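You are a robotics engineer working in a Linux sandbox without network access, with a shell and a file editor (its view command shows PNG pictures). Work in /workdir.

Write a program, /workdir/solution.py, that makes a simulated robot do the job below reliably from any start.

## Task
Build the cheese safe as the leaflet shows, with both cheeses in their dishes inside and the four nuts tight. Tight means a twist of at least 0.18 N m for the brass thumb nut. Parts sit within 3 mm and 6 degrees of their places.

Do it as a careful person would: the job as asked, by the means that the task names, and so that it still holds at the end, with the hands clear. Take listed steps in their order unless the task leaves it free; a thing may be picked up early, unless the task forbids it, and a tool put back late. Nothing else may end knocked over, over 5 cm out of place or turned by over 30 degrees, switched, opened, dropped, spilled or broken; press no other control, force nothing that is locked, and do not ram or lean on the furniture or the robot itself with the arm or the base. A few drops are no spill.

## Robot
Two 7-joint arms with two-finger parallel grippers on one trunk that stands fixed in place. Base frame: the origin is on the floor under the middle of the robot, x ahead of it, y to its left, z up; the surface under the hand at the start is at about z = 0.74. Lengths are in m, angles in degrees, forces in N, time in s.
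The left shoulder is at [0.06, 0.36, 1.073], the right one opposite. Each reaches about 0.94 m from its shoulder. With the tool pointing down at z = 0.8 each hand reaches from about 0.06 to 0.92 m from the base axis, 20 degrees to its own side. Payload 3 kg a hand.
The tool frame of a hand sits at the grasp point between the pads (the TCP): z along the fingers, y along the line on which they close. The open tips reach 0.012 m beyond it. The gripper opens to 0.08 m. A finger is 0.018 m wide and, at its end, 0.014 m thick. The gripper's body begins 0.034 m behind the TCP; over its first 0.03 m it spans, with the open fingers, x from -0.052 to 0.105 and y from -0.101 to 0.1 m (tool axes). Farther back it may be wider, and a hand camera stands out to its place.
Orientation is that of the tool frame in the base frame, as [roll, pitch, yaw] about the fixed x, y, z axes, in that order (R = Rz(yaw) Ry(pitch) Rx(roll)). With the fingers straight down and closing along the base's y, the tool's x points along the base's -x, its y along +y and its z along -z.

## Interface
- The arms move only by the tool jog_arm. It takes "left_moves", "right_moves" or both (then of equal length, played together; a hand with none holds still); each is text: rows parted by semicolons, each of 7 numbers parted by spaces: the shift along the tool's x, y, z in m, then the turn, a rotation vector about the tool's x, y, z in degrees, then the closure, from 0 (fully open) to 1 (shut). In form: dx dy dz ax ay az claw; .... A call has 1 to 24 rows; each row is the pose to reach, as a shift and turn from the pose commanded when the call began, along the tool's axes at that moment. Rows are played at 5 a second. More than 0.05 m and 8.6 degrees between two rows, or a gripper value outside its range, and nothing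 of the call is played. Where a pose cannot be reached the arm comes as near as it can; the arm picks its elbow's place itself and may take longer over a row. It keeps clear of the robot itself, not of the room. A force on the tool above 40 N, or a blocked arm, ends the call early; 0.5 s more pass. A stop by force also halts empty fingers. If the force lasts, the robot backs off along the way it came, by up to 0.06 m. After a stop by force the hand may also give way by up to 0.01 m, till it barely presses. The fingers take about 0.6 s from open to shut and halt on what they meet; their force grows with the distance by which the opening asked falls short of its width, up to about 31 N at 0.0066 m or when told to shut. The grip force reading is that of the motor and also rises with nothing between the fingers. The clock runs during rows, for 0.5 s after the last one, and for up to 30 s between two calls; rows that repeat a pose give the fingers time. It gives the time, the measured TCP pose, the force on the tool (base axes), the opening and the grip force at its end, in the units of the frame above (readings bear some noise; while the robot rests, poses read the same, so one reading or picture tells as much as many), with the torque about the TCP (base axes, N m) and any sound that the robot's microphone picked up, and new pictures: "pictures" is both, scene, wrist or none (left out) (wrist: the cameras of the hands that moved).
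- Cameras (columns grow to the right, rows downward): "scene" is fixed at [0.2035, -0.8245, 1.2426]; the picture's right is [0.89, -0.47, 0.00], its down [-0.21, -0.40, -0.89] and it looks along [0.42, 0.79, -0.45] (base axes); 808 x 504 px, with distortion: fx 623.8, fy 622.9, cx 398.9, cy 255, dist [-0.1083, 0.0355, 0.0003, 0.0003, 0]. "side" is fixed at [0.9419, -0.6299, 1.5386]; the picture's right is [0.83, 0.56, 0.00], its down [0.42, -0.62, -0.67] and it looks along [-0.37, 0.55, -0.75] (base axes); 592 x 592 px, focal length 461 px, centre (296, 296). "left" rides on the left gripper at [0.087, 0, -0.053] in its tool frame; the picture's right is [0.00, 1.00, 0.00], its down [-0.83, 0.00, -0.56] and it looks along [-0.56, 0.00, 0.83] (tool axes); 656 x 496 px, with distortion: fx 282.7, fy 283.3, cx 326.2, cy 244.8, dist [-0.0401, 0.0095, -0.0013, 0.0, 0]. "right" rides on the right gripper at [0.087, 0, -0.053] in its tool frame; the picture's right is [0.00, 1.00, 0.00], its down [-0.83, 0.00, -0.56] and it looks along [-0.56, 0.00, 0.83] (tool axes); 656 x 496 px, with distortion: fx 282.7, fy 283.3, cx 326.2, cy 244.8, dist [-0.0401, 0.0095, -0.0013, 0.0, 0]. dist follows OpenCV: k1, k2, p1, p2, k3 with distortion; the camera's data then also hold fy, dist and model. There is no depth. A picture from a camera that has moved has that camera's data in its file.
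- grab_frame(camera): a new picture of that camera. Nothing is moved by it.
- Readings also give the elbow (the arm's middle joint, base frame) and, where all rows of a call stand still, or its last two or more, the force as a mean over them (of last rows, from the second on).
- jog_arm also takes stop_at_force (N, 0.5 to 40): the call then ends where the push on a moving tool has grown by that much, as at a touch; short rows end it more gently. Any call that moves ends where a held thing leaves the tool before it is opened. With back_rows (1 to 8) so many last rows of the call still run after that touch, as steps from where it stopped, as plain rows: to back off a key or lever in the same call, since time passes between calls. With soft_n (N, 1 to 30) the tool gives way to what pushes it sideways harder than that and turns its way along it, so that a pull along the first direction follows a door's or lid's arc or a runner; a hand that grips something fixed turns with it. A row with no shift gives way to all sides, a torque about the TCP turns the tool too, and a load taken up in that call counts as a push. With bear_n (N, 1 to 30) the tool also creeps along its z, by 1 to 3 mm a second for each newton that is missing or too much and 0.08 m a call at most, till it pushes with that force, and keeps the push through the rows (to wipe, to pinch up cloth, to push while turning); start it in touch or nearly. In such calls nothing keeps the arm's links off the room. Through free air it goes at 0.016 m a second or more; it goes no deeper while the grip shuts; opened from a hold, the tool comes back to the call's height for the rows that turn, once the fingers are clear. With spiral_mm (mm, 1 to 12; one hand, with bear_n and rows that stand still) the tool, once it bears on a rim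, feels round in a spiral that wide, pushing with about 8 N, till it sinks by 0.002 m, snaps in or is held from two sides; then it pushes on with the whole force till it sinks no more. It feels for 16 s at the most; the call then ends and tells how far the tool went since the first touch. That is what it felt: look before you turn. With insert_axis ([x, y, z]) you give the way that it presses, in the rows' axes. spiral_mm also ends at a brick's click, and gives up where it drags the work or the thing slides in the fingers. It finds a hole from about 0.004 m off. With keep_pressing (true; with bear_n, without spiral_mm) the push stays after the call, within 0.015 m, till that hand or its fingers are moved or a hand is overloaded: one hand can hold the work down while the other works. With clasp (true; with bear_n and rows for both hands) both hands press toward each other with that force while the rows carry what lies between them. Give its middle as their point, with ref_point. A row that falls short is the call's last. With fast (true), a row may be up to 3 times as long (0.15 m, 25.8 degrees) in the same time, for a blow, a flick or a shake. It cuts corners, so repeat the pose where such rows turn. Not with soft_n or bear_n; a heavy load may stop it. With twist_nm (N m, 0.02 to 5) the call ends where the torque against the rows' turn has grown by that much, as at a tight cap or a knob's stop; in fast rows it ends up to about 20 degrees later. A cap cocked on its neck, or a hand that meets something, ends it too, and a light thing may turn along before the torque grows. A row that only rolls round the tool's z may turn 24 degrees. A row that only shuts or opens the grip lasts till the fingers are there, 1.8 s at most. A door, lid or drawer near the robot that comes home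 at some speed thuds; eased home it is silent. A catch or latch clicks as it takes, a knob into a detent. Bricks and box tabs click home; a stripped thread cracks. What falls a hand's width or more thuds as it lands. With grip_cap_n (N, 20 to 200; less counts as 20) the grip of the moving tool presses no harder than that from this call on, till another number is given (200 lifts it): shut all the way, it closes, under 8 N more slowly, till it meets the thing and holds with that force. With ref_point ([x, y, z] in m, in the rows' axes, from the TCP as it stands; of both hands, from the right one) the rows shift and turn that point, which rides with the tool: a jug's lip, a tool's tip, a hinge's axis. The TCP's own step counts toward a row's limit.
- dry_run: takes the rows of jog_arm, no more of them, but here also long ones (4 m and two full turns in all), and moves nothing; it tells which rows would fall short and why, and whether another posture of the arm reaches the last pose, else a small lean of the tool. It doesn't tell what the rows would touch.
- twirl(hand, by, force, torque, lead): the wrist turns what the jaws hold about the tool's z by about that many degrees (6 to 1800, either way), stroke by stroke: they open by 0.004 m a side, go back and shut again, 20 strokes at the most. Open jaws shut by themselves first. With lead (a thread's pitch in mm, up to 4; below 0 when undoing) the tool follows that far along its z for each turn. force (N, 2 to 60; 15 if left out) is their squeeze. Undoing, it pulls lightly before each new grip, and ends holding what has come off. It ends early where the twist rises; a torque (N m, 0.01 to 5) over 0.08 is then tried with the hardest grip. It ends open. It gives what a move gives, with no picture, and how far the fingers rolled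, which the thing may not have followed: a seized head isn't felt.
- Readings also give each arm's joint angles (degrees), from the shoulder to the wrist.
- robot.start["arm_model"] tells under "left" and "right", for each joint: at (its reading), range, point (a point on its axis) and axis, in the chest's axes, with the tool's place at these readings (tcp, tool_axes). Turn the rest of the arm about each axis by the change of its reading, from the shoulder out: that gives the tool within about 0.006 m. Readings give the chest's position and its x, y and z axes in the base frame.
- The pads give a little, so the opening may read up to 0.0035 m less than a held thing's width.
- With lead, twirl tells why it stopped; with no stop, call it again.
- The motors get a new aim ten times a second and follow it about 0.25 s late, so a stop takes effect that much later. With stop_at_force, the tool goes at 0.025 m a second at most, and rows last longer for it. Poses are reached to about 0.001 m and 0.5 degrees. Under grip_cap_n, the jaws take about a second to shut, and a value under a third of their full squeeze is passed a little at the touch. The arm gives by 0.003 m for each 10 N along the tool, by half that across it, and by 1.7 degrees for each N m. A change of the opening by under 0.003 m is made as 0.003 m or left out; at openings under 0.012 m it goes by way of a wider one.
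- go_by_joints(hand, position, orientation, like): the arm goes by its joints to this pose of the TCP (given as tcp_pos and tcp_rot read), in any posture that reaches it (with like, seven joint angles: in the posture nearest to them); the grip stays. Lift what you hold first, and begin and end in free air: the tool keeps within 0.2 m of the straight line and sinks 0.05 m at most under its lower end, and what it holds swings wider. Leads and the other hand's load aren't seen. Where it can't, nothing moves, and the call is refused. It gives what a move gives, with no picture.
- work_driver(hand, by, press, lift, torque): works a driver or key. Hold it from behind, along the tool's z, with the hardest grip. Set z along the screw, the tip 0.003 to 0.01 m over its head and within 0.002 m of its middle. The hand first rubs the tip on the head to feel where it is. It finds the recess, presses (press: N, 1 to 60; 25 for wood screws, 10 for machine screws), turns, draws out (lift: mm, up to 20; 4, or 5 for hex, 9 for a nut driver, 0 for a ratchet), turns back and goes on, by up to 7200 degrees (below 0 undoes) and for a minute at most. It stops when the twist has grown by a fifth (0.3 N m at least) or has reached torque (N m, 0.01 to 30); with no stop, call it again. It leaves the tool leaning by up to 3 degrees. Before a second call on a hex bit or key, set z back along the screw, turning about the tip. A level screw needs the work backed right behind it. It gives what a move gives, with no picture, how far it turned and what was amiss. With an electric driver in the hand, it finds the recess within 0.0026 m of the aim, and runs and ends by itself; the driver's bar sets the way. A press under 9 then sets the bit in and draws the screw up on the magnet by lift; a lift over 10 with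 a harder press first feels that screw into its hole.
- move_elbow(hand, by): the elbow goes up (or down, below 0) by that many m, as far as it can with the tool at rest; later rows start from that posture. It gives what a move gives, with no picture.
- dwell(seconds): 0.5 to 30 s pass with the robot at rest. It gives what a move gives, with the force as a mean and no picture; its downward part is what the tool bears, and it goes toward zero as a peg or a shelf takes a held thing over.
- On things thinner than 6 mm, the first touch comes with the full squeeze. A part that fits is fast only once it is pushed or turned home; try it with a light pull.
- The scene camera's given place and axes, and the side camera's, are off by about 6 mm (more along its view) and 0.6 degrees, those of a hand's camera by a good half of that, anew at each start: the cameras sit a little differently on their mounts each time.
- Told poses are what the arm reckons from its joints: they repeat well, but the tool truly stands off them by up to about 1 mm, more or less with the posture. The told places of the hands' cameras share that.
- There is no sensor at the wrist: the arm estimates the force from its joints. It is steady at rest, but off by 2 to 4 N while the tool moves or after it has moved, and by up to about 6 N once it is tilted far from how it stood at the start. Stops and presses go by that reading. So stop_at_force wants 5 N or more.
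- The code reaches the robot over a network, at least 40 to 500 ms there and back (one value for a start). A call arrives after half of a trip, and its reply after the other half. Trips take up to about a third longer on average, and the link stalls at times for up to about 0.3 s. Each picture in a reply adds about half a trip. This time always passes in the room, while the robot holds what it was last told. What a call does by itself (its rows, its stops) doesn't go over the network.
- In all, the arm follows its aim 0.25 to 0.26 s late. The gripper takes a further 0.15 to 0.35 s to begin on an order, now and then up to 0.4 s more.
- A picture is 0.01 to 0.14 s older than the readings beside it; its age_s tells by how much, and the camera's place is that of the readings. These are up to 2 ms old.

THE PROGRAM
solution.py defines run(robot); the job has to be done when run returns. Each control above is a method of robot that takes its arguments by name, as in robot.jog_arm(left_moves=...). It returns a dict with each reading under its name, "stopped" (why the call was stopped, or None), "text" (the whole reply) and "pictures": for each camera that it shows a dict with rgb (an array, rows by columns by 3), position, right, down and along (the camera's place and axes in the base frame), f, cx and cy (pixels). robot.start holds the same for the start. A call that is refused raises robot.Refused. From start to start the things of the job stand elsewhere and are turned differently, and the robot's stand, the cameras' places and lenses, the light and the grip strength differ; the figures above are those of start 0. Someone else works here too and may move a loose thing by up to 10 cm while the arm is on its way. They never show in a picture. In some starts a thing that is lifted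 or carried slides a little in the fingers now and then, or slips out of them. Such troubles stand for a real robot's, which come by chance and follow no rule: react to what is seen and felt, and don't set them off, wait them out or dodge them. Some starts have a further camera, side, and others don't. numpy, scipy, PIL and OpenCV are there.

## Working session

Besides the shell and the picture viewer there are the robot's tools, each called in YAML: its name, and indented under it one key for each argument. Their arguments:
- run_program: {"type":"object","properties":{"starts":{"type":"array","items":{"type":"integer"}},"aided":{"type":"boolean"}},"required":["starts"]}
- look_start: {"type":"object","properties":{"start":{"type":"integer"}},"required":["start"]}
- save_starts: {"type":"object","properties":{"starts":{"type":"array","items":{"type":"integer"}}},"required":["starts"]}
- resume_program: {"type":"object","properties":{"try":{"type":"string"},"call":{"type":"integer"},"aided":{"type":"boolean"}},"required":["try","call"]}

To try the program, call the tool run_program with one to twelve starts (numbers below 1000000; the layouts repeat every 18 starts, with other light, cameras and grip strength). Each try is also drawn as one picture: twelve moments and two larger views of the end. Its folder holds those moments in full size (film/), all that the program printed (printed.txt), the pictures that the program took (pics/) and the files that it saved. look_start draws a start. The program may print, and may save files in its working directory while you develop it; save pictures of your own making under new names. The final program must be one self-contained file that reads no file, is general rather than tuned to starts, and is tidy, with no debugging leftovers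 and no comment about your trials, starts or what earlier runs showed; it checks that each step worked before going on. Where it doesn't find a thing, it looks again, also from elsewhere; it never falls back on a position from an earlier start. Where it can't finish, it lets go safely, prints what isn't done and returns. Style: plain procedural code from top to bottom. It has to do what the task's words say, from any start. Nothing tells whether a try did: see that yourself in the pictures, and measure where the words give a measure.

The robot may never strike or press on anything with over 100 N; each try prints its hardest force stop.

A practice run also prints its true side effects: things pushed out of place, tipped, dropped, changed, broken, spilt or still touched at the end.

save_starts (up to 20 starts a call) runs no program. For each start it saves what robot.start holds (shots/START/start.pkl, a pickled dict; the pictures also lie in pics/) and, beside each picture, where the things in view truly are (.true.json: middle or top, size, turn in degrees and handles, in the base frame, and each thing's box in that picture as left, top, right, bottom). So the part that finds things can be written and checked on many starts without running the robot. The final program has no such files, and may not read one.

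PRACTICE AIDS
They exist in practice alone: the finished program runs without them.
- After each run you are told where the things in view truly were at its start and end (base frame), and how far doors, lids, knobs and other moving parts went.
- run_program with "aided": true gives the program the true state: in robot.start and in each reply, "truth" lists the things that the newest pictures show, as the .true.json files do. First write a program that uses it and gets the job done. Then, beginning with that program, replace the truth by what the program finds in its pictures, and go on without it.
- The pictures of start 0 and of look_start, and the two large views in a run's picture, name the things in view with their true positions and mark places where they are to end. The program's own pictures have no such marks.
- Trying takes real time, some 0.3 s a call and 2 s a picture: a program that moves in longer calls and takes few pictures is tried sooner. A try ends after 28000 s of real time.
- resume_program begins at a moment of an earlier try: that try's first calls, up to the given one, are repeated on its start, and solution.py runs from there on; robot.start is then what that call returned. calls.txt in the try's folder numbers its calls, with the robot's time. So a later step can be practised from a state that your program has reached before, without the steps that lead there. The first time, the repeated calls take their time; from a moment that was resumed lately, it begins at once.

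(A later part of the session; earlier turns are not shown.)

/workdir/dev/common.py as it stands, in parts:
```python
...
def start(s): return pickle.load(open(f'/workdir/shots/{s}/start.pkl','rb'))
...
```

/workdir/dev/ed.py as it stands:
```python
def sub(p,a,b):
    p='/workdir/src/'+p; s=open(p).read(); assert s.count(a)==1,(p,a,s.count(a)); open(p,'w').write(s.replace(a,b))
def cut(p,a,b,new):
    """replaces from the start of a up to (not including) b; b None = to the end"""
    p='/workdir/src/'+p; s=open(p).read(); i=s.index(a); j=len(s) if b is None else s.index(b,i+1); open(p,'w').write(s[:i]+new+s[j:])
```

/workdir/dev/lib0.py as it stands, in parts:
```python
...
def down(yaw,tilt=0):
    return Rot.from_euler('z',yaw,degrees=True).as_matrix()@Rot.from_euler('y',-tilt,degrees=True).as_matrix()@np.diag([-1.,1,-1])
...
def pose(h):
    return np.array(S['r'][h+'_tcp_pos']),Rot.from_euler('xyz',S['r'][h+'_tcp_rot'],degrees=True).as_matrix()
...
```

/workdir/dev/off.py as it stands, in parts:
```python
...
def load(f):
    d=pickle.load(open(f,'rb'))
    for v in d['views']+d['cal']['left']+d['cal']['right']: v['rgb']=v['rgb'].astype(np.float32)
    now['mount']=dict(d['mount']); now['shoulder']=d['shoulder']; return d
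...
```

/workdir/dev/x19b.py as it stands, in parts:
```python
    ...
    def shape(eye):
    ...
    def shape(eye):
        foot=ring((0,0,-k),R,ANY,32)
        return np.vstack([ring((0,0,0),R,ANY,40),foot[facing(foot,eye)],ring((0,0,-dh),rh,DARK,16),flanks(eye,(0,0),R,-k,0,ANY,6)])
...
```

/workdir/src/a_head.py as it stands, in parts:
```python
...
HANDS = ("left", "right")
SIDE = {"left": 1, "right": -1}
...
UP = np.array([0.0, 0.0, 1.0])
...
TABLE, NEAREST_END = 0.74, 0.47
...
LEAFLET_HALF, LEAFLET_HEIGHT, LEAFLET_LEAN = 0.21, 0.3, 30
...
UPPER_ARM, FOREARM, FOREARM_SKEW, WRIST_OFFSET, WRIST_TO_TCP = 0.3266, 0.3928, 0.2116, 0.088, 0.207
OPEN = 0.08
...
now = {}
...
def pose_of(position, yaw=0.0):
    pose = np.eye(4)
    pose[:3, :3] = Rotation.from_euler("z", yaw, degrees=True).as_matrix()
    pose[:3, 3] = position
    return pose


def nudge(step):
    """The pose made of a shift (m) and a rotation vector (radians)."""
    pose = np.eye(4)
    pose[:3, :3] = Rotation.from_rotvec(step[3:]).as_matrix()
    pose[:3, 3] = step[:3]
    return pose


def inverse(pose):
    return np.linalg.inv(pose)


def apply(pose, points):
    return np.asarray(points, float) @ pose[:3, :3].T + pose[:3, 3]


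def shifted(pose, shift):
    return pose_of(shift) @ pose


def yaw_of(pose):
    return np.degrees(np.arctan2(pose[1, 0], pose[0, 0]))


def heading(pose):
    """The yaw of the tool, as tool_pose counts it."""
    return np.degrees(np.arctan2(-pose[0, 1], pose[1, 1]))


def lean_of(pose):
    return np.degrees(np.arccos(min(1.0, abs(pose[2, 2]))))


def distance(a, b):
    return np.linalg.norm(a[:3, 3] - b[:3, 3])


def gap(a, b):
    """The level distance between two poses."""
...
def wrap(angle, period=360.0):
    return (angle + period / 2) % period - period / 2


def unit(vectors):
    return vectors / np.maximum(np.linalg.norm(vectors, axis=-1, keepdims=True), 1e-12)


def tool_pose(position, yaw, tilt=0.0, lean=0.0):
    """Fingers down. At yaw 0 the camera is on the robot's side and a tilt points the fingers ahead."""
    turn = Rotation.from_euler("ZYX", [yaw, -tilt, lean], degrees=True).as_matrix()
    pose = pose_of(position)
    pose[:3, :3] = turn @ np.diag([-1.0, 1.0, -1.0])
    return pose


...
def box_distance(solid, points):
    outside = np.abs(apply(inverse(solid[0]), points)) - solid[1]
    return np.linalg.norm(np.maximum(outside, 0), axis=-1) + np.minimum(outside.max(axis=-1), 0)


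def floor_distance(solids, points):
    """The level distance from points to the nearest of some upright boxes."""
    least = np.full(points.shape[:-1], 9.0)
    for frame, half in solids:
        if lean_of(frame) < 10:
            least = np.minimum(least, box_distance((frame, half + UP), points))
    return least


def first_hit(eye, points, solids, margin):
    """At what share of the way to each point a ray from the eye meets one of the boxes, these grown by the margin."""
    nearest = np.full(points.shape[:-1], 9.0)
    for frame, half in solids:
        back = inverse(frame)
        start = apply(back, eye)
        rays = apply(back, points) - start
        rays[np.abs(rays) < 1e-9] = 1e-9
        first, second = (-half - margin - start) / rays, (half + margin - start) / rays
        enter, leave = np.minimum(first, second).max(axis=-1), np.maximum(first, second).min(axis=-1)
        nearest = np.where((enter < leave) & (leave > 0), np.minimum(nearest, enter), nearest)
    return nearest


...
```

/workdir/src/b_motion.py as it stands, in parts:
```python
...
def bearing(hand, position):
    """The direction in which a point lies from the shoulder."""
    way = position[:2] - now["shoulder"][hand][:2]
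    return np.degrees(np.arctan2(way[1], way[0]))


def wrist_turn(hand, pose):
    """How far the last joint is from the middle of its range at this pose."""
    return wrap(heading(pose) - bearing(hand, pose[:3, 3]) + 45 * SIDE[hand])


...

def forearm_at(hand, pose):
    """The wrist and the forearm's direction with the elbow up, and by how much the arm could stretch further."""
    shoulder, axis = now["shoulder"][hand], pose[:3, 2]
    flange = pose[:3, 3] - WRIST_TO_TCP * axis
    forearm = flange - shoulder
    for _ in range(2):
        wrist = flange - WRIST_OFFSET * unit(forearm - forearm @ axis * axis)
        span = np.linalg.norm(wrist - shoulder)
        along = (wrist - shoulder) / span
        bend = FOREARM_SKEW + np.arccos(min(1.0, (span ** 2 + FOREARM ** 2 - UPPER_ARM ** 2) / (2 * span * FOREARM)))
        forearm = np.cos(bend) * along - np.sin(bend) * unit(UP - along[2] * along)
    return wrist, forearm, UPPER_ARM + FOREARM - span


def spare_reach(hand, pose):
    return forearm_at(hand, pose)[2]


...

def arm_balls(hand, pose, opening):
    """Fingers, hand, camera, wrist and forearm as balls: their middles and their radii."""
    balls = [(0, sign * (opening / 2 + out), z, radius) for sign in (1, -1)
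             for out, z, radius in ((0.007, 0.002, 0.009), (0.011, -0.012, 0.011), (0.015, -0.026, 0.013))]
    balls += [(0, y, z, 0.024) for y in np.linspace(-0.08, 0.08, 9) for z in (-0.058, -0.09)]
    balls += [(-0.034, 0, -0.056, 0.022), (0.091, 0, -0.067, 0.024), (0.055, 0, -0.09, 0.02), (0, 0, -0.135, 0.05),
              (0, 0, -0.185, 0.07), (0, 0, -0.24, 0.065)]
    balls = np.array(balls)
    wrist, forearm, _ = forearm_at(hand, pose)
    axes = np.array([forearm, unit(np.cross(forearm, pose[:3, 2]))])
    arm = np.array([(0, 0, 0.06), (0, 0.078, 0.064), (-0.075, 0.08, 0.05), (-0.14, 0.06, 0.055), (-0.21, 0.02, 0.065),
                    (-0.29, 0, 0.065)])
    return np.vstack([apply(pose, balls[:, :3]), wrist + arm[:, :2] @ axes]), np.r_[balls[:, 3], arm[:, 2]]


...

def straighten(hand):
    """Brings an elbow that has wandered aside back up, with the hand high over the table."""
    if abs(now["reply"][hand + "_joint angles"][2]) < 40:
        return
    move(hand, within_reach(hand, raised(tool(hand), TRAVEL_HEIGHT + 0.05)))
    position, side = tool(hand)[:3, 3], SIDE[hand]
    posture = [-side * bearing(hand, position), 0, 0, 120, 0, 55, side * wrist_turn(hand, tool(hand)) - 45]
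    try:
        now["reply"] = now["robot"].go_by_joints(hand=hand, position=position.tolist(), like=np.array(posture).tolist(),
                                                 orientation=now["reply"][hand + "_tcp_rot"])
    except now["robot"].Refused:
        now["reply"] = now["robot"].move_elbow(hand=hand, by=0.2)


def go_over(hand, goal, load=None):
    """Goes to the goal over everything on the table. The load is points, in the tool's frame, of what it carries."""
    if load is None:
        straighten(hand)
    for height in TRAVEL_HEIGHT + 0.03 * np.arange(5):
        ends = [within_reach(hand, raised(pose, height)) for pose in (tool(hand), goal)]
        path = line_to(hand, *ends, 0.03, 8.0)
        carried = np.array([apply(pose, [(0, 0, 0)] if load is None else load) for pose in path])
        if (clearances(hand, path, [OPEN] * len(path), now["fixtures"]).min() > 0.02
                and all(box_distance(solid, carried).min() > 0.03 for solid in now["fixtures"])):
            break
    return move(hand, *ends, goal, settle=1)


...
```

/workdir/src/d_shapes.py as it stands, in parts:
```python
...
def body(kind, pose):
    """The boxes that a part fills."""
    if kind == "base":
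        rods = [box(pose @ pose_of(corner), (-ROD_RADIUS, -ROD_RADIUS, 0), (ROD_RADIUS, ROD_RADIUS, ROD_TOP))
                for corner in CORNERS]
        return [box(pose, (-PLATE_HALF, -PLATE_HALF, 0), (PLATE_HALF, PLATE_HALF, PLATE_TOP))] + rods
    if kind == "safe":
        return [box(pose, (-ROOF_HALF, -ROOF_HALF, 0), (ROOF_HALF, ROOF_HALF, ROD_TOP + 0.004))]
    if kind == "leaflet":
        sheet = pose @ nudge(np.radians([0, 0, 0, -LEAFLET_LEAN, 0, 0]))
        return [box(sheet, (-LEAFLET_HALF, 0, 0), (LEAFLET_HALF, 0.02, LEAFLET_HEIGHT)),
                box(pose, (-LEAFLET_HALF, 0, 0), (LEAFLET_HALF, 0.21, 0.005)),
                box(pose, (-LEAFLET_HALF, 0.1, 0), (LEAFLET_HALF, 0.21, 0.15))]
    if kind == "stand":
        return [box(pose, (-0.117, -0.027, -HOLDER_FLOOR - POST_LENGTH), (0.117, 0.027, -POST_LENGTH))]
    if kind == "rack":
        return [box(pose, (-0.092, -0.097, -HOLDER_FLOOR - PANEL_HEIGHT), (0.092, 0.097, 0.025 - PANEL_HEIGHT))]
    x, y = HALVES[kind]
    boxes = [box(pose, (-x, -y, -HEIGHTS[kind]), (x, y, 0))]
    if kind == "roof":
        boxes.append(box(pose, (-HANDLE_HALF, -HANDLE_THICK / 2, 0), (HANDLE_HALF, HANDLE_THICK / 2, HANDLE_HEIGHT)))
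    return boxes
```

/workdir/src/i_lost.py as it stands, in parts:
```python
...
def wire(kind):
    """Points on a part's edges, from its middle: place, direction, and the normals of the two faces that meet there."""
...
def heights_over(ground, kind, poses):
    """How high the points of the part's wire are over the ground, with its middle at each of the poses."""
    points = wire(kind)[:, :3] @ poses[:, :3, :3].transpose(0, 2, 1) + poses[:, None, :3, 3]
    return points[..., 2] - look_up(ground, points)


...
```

View /workdir/dev/v.png

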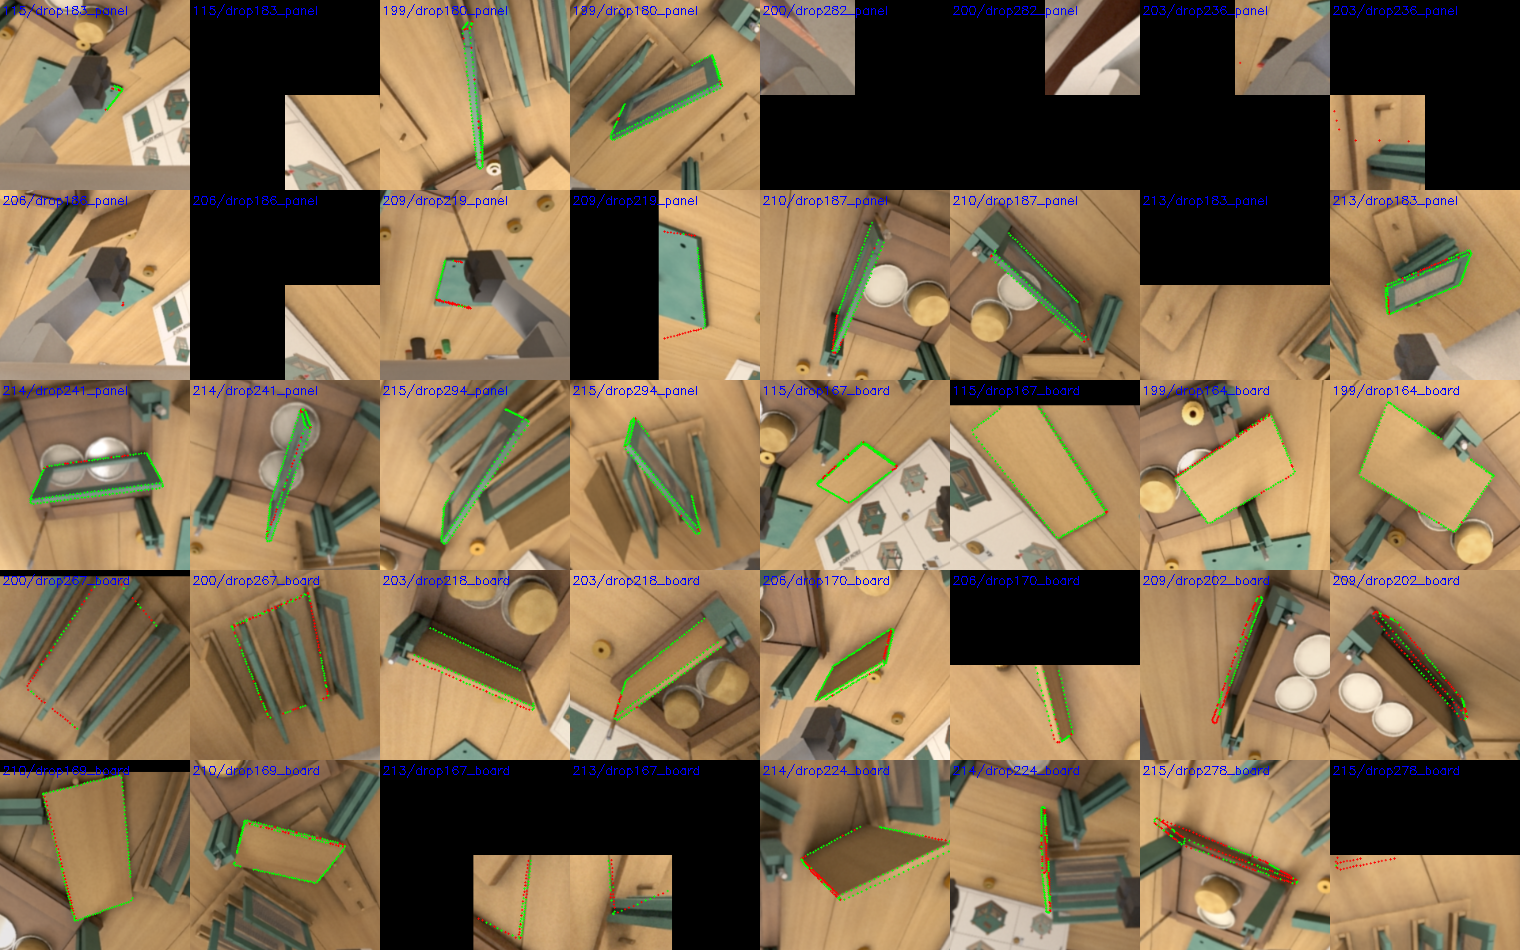

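View /workdir/dev/v2.png

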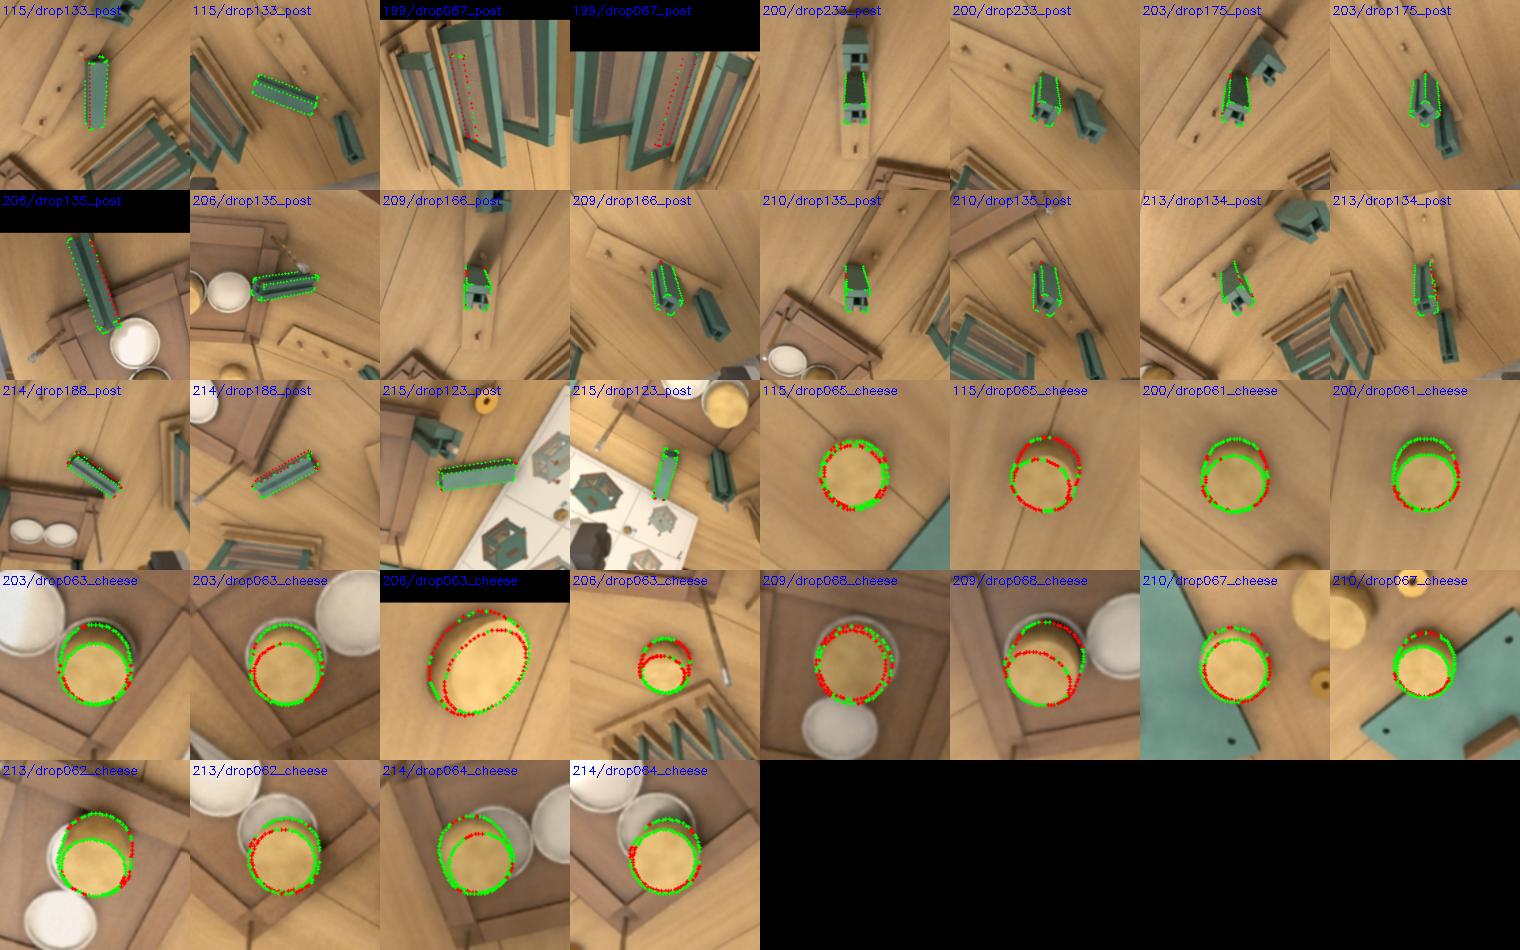

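```bash
cd /workdir && cat > dev/y6.py <<'E'
exec(open('/workdir/dev/off.py').read())
import re
s=pickle.load(open('/workdir/shots/0/start.pkl','rb'))
print(s['arm_model']['left']['range'], s['arm_model']['right']['range'])
now['shoulder']={h:np.add(s['arm_model'][h]['point'][0],s['chest position']) for h in HANDS}
rows=[]
for f in glob.glob('/workdir/runs/02[02]*/track.txt'):
  for l in open(f):
    a=[np.array(x.split(),float) for x in re.findall(r'\[([^\]]*)\]',l)]; h={'l':'left','r':'right'}[l.split()[2]]
    p=pose_of(a[0]/1e3); p[:3,:3]=Rotation.from_euler('xyz',a[1],degrees=True).as_matrix()
    w,fa,sp=forearm_at(h,p); side=unit(np.cross(fa,p[:3,2])); psi=np.degrees(np.arctan2(-side@p[:3,0],side@p[:3,1]))
    q=a[4]; rows.append((lean_of(p),np.degrees(np.arccos(fa@p[:3,2])),q[5],wrap(psi+45*SIDE[h])*SIDE[h],wrist_turn(h,p)*SIDE[h],q[6],q[2],q[4]))
R=np.array(rows)
for lo,hi in ((0,5),(5,25),(25,60)):
    r=R[(R[:,0]>=lo)&(R[:,0]<hi)]; print(lo,len(r),'j6+bend',np.percentile(r[:,1]+r[:,2],[5,50,95]),'j6',r[:,2].min(),r[:,2].max(),'j7 new',np.percentile(wrap(r[:,5]-r[:,3]),[5,50,95]),'old',np.percentile(wrap(r[:,5]-r[:,4]),[5,50,95]))
E
python3 dev/y6.py
```

```text
[[-164.0, 164.0], [-99.0, 99.0], [-164.0, 164.0], [6.0, 174.0], [-164.0, 164.0], [-33.0, 179.0], [-209.0, 119.0]] [[-164.0, 164.0], [-99.0, 99.0], [-164.0, 164.0], [6.0, 174.0], [-164.0, 164.0], [-33.0, 179.0], [-209.0, 119.0]]
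0 2514 j6+bend [ 42.218   87.6637 137.4541] j6 -2.0 88.0 j7 new [-56.2863 -44.3041 -25.6619] old [-56.264  -44.2697 -25.6694]
5 163 j6+bend [ 55.7188  85.4695 210.0308] j6 23.0 106.0 j7 new [-50.1543 -43.8694 -26.7988] old [-61.4985 -45.1703 -13.2521]Traceback (most recent call last):
  File "/workdir/dev/y6.py", line 15, in <module>
    r=R[(R[:,0]>=lo)&(R[:,0]<hi)]; print(lo,len(r),'j6+bend',np.percentile(r[:,1]+r[:,2],[5,50,95]),'j6',r[:,2].min(),r[:,2].max(),'j7 new',np.percentile(wrap(r[:,5]-r[:,3]),[5,50,95]),'old',np.percentile(wrap(r[:,5]-r[:,4]),[5,50,95]))
                                                             ~~~~~~~~~~~~~^^^^^^^^^^^^^^^^^^^^^^^^^
    return _quantile_unchecked(
        a, q, axis, out, overwrite_input, method, keepdims, weights)
    return _ureduce(a,
                    func=_quantile_ureduce_func,
    ...<5 lines>...
                    overwrite_input=overwrite_input,
                    method=method)
    r = func(a, **kwargs)
    result = _quantile(arr,
                       quantiles=q,
    ...<2 lines>...
                       out=out,
                       weights=wgt)
    slices_having_nans = np.isnan(arr[-1, ...])
                                  ~~~^^^^^^^^^
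IndexError: index -1 is out of bounds for axis 0 with size 0
```

```bash
cd /workdir && python3 - <<'E'
exec(open('dev/ed.py').read())
sub('a_head.py','np.degrees(np.arctan2(-pose[0, 1], pose[1, 1]))','np.degrees(np.arctan2(-pose[..., 0, 1], pose[..., 1, 1]))')
sub('a_head.py','''def lean_of(pose):
    return np.degrees(np.arccos(min(1.0, abs(pose[2, 2]))))
''','''def lean_of(pose):
    """The angle between the pose's z and straight up."""
    return np.degrees(np.arccos(np.clip(pose[..., 2, 2], -1, 1)))


def tilt_of(pose):
    """The angle between the tool's fingers and straight down."""
    return 180 - lean_of(pose)
''')
sub('a_head.py','''def inverse(pose):''','''def turned(x=0.0, y=0.0, z=0.0):
    """The pose made of a rotation vector in degrees."""
    return nudge(np.radians([0, 0, 0, x, y, z]))


def inverse(pose):''')
sub('a_head.py','''    return np.asarray(points, float) @ pose[:3, :3].T + pose[:3, 3]
''','''    return np.asarray(points, float) @ pose[:3, :3].T + pose[:3, 3]


def apply_each(poses, points):
    return points @ poses[:, :3, :3].transpose(0, 2, 1) + poses[:, None, :3, 3]
''')
sub('a_head.py','''def tool_pose(''','''def dot(a, b):
    return (a * b).sum(-1, keepdims=True)


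def tool_pose(''')
cut('a_head.py','def floor_distance(','def first_hit','''def floor_distance(solids, points):
    """The level distance from points to the nearest of some boxes. Those that lean count with all of their shadow."""
    least = np.full(points.shape[:-1], 9.0)
    for frame, half in solids:
        level = pose_of(frame[:3, 3], yaw_of(frame)) if abs(frame[2, 0]) < 0.7 else pose_of(frame[:3, 3], heading(frame))
        least = np.minimum(least, box_distance((level, np.abs(level[:3, :3].T @ frame[:3, :3]) @ half + UP), points))
    return least


''')
sub('b_motion.py','''    way = position[:2] - now["shoulder"][hand][:2]
    return np.degrees(np.arctan2(way[1], way[0]))''','''    way = position - now["shoulder"][hand]
    return np.degrees(np.arctan2(way[..., 1], way[..., 0]))''')
sub('b_motion.py','bearing(hand, pose[:3, 3]) + 45','bearing(hand, pose[..., :3, 3]) + 45')
cut('b_motion.py','def forearm_at(','def spare_reach','''def forearm_at(hand, pose):
    """The wrist and the forearm's direction with the elbow up, and by how much the arm could stretch further."""
    shoulder, axis = now["shoulder"][hand], pose[..., :3, 2]
    flange = pose[..., :3, 3] - WRIST_TO_TCP * axis
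    forearm = flange - shoulder
    for _ in range(2):
        wrist = flange - WRIST_OFFSET * unit(forearm - dot(forearm, axis) * axis)
        span = np.linalg.norm(wrist - shoulder, axis=-1, keepdims=True)
        along = (wrist - shoulder) / span
        bend = FOREARM_SKEW + np.arccos(np.minimum(1, (span ** 2 + FOREARM ** 2 - UPPER_ARM ** 2) / (2 * span * FOREARM)))
        forearm = np.cos(bend) * along - np.sin(bend) * unit(UP - along[..., 2:] * along)
    return wrist, forearm, UPPER_ARM + FOREARM - span[..., 0]


''')
cut('b_motion.py','def arm_balls(','def straighten','''def hand_balls(opening):
    """Fingers, hand and camera as balls in the tool's frame, the six of the fingers first: x, y, z and radius."""
    balls = [(0, sign * (opening / 2 + out), z, radius) for sign in (1, -1)
             for out, z, radius in ((0.007, 0.002, 0.009), (0.011, -0.012, 0.011), (0.015, -0.026, 0.013))]
    balls += [(0, y, z, 0.024) for y in np.linspace(-0.08, 0.08, 9) for z in (-0.058, -0.09)]
    balls += [(-0.034, 0, -0.056, 0.022), (0.091, 0, -0.067, 0.024), (0.055, 0, -0.09, 0.02), (0, 0, -0.135, 0.05),
              (0, 0, -0.185, 0.07), (0, 0, -0.24, 0.065)]
    return np.array(balls)


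def arm_balls(hand, poses, openings):
    """The middles of the balls of hand, wrist and forearm at each pose, and their radii."""
    shut = hand_balls(0.0)
    balls = shut + np.reshape(openings, (-1, 1, 1)) * (hand_balls(1.0) - shut)
    wrist, forearm, _ = forearm_at(hand, poses)
    axes = np.stack([forearm, unit(np.cross(forearm, poses[:, :3, 2]))], 1)
    arm = np.array([(0, 0, 0.06), (0, 0.078, 0.064), (-0.075, 0.08, 0.05), (-0.14, 0.06, 0.055), (-0.21, 0.02, 0.065),
                    (-0.29, 0, 0.065)])
    middles = np.hstack([apply_each(poses, balls[..., :3]), wrist[:, None] + arm[:, :2] @ axes])
    return middles, np.r_[shut[:, 3], arm[:, 2]]


def clearances(hand, poses, openings, solids):
    """How far each of the arm's balls is from the table and the boxes, at each pose."""
    middles, radii = arm_balls(hand, np.array(poses), openings)
    return np.min([middles[..., 2] - TABLE] + [box_distance(solid, middles) for solid in solids], 0) - radii


''')
sub('b_motion.py','clearances(hand, path, [OPEN] * len(path), now["fixtures"])','clearances(hand, path, OPEN, now["fixtures"])')
sub('b_motion.py','''        carried = np.array([apply(pose, [(0, 0, 0)] if load is None else load) for pose in path])''','''        carried = apply_each(np.array(path), np.zeros((1, 3)) if load is None else load)''')
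sub('d_shapes.py','pose @ nudge(np.radians([0, 0, 0, -LEAFLET_LEAN, 0, 0]))','pose @ turned(x=-LEAFLET_LEAN)')
sub('i_lost.py','''    points = wire(kind)[:, :3] @ poses[:, :3, :3].transpose(0, 2, 1) + poses[:, None, :3, 3]
''','''    points = apply_each(poses, wire(kind)[:, :3])
''')
E
grep -n "lean_of\|pose_of((0, 0, 0)" src/*.py | cut -c1-170; cat dev/x4.py dev/fake.py
```

```text
src/a_head.py:98:def lean_of(pose):
src/a_head.py:105:    return 180 - lean_of(pose)
src/b_motion.py:32:    rest = Rotation.from_matrix(start[:3, :3].T @ pose_of((0, 0, 0), -swing)[:3, :3] @ goal[:3, :3]).as_rotvec()
src/c_vision.py:18:        for flip in (frame, frame @ pose_of((0, 0, 0), 180)):
src/d_shapes.py:21:        turn = pose_of((0, 0, 0), 90 * quarter)
src/e_search.py:138:    turns = [pose @ pose_of((0, 0, 0), turn) for turn in np.unique(step * np.arange(-2, 3))]
src/e_search.py:145:    turns = [pose @ pose_of((0, 0, 0), turn) for turn in range(-20, 21, 4)]
src/e_search.py:160:    turns = [roof, roof @ pose_of((0, 0, 0), 90)]
src/e_search.py:175:    return post @ pose_of((0, 0, 0), yaw), min(abs(along_x), abs(along_y))
src/g_plan.py:31:                     "pose": pose_of((0, 0, 0), yaw) @ tool_pose((offset, 0, height), 0, tilt)})
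src/g_plan.py:53:    return [(cost + grip["cost"] + (lean_of(pose) / 3) ** 2, pose, grip)
src/g_plan.py:75:                          "target": target @ pose_of((0, 0, 0), turned["yaw"] - grip["yaw"])})
src/g_plan.py:81:    quarters = [pose_of((0, 0, 0), 90 * quarter) for quarter in range(4)]
src/h_handle.py:317:        costs = (pose_costs(hand, poses, [0.03] * len(poses), obstacles(), 0.1) + [lean_of(pose) / 5 for pose in poses]
exec(open('/workdir/dev/fake.py').read())
for s in map(int,sys.argv[1:]) if sys.argv[1:] else range(18):
    fake(s); out=[]; t0=time.time()
    shift=best_shift(); out.append('shift %.2f %.2f -> %.2f %.2f'%(*shift[:2],*(now['base'][:2,3]+shift[:2])))
    def relay(p,keep,why):
        pl=plan_for(p,free_spots(p,keep)); out.append('[%s %s %s]'%(why,p['kind'],'--' if pl is None else '%.0f %.2f'%(pl['cost'],gap(p['pose'],pl['target']))))
        if pl: p['pose']=pl['target']
    for p in in_the_way(shift): relay(p,swept(shift),'way')
    now['base']=shifted(now['base'],shift)
    for p in parts('roof')+parts('nut'):
        t=trouble_beside(now["base"],ways_to_take(p)); out.append("t%.1f"%t)
        if t>AWKWARD: relay(p,(),"later")
    for kind in ('cheese','post','board','panel','roof','nut'):
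        for p in parts(kind):
            pl=plan_for(p,free_seats(kind))
            if pl is None: out.append(kind+':--'); continue
            g=pl['grip']; lean=lean_of(pl['pick']@pl['held'])
            out.append('%s:%s%s%s%s/%.0f'%(kind[:2],pl['hand'][0],g['tilt'] or '','o' if g['offset'] else '','L%.0f'%lean if lean>1 else '',pl['cost'])); p['pose']=pl['target']; p['done']=True
    print(s,' '.join(out),round(time.time()-t0,1))
# fills `now` from the truth of a saved start (for planning tests)
exec(open('/workdir/dev/off.py').read())
sys.path.insert(0,'/workdir/dev')
import common,os
def fake(s,leaf=True):
    T=common.truth(s); d=common.start(s)
    now['shoulder']={h:np.array(d['arm_model'][h]['point'][0])+d['chest position'] for h in HANDS}
    now['parts']=[]; now['fixtures']=[]
    for k,n in {'post':'post','panel':'gauze','roof':'roof','cheese':'cured','nut':'nut','board':'back'}.items():
        for t in tr(T,n): now['parts'].append(dict(kind=k,pose=pose_of((*t['centre'][:2],TABLE+TOPS[{'post':'stand','panel':'rack','board':'rack'}.get(k,k)]),t['yaw']),done=False))
    t=tr(T,'base')[0]; now['base']=pose_of((*t['centre'][:2],TABLE),t['yaw'])
    for k,g in (('stand',parts('post')),('rack',parts('panel')+parts('board'))):
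        c=np.mean([p['pose'][:3,3] for p in g],0); w=g[0]['pose'][:3,3]-c
        now['fixtures']+=body(k,pose_of(c,np.degrees(np.arctan2(w[1],w[0]))+90*(k=='rack')))
    if leaf:
        sc,lf,m=pickle.load(open('/workdir/dev/leaf.pkl','rb'))[s]; now['fixtures']+=body('leaflet',lf)
        g=grid_over(WORKSPACE); now['margin']=np.minimum(np.minimum(g[...,0]-.24,1.0-g[...,0]),.55-np.abs(g[...,1]))
    return d
```

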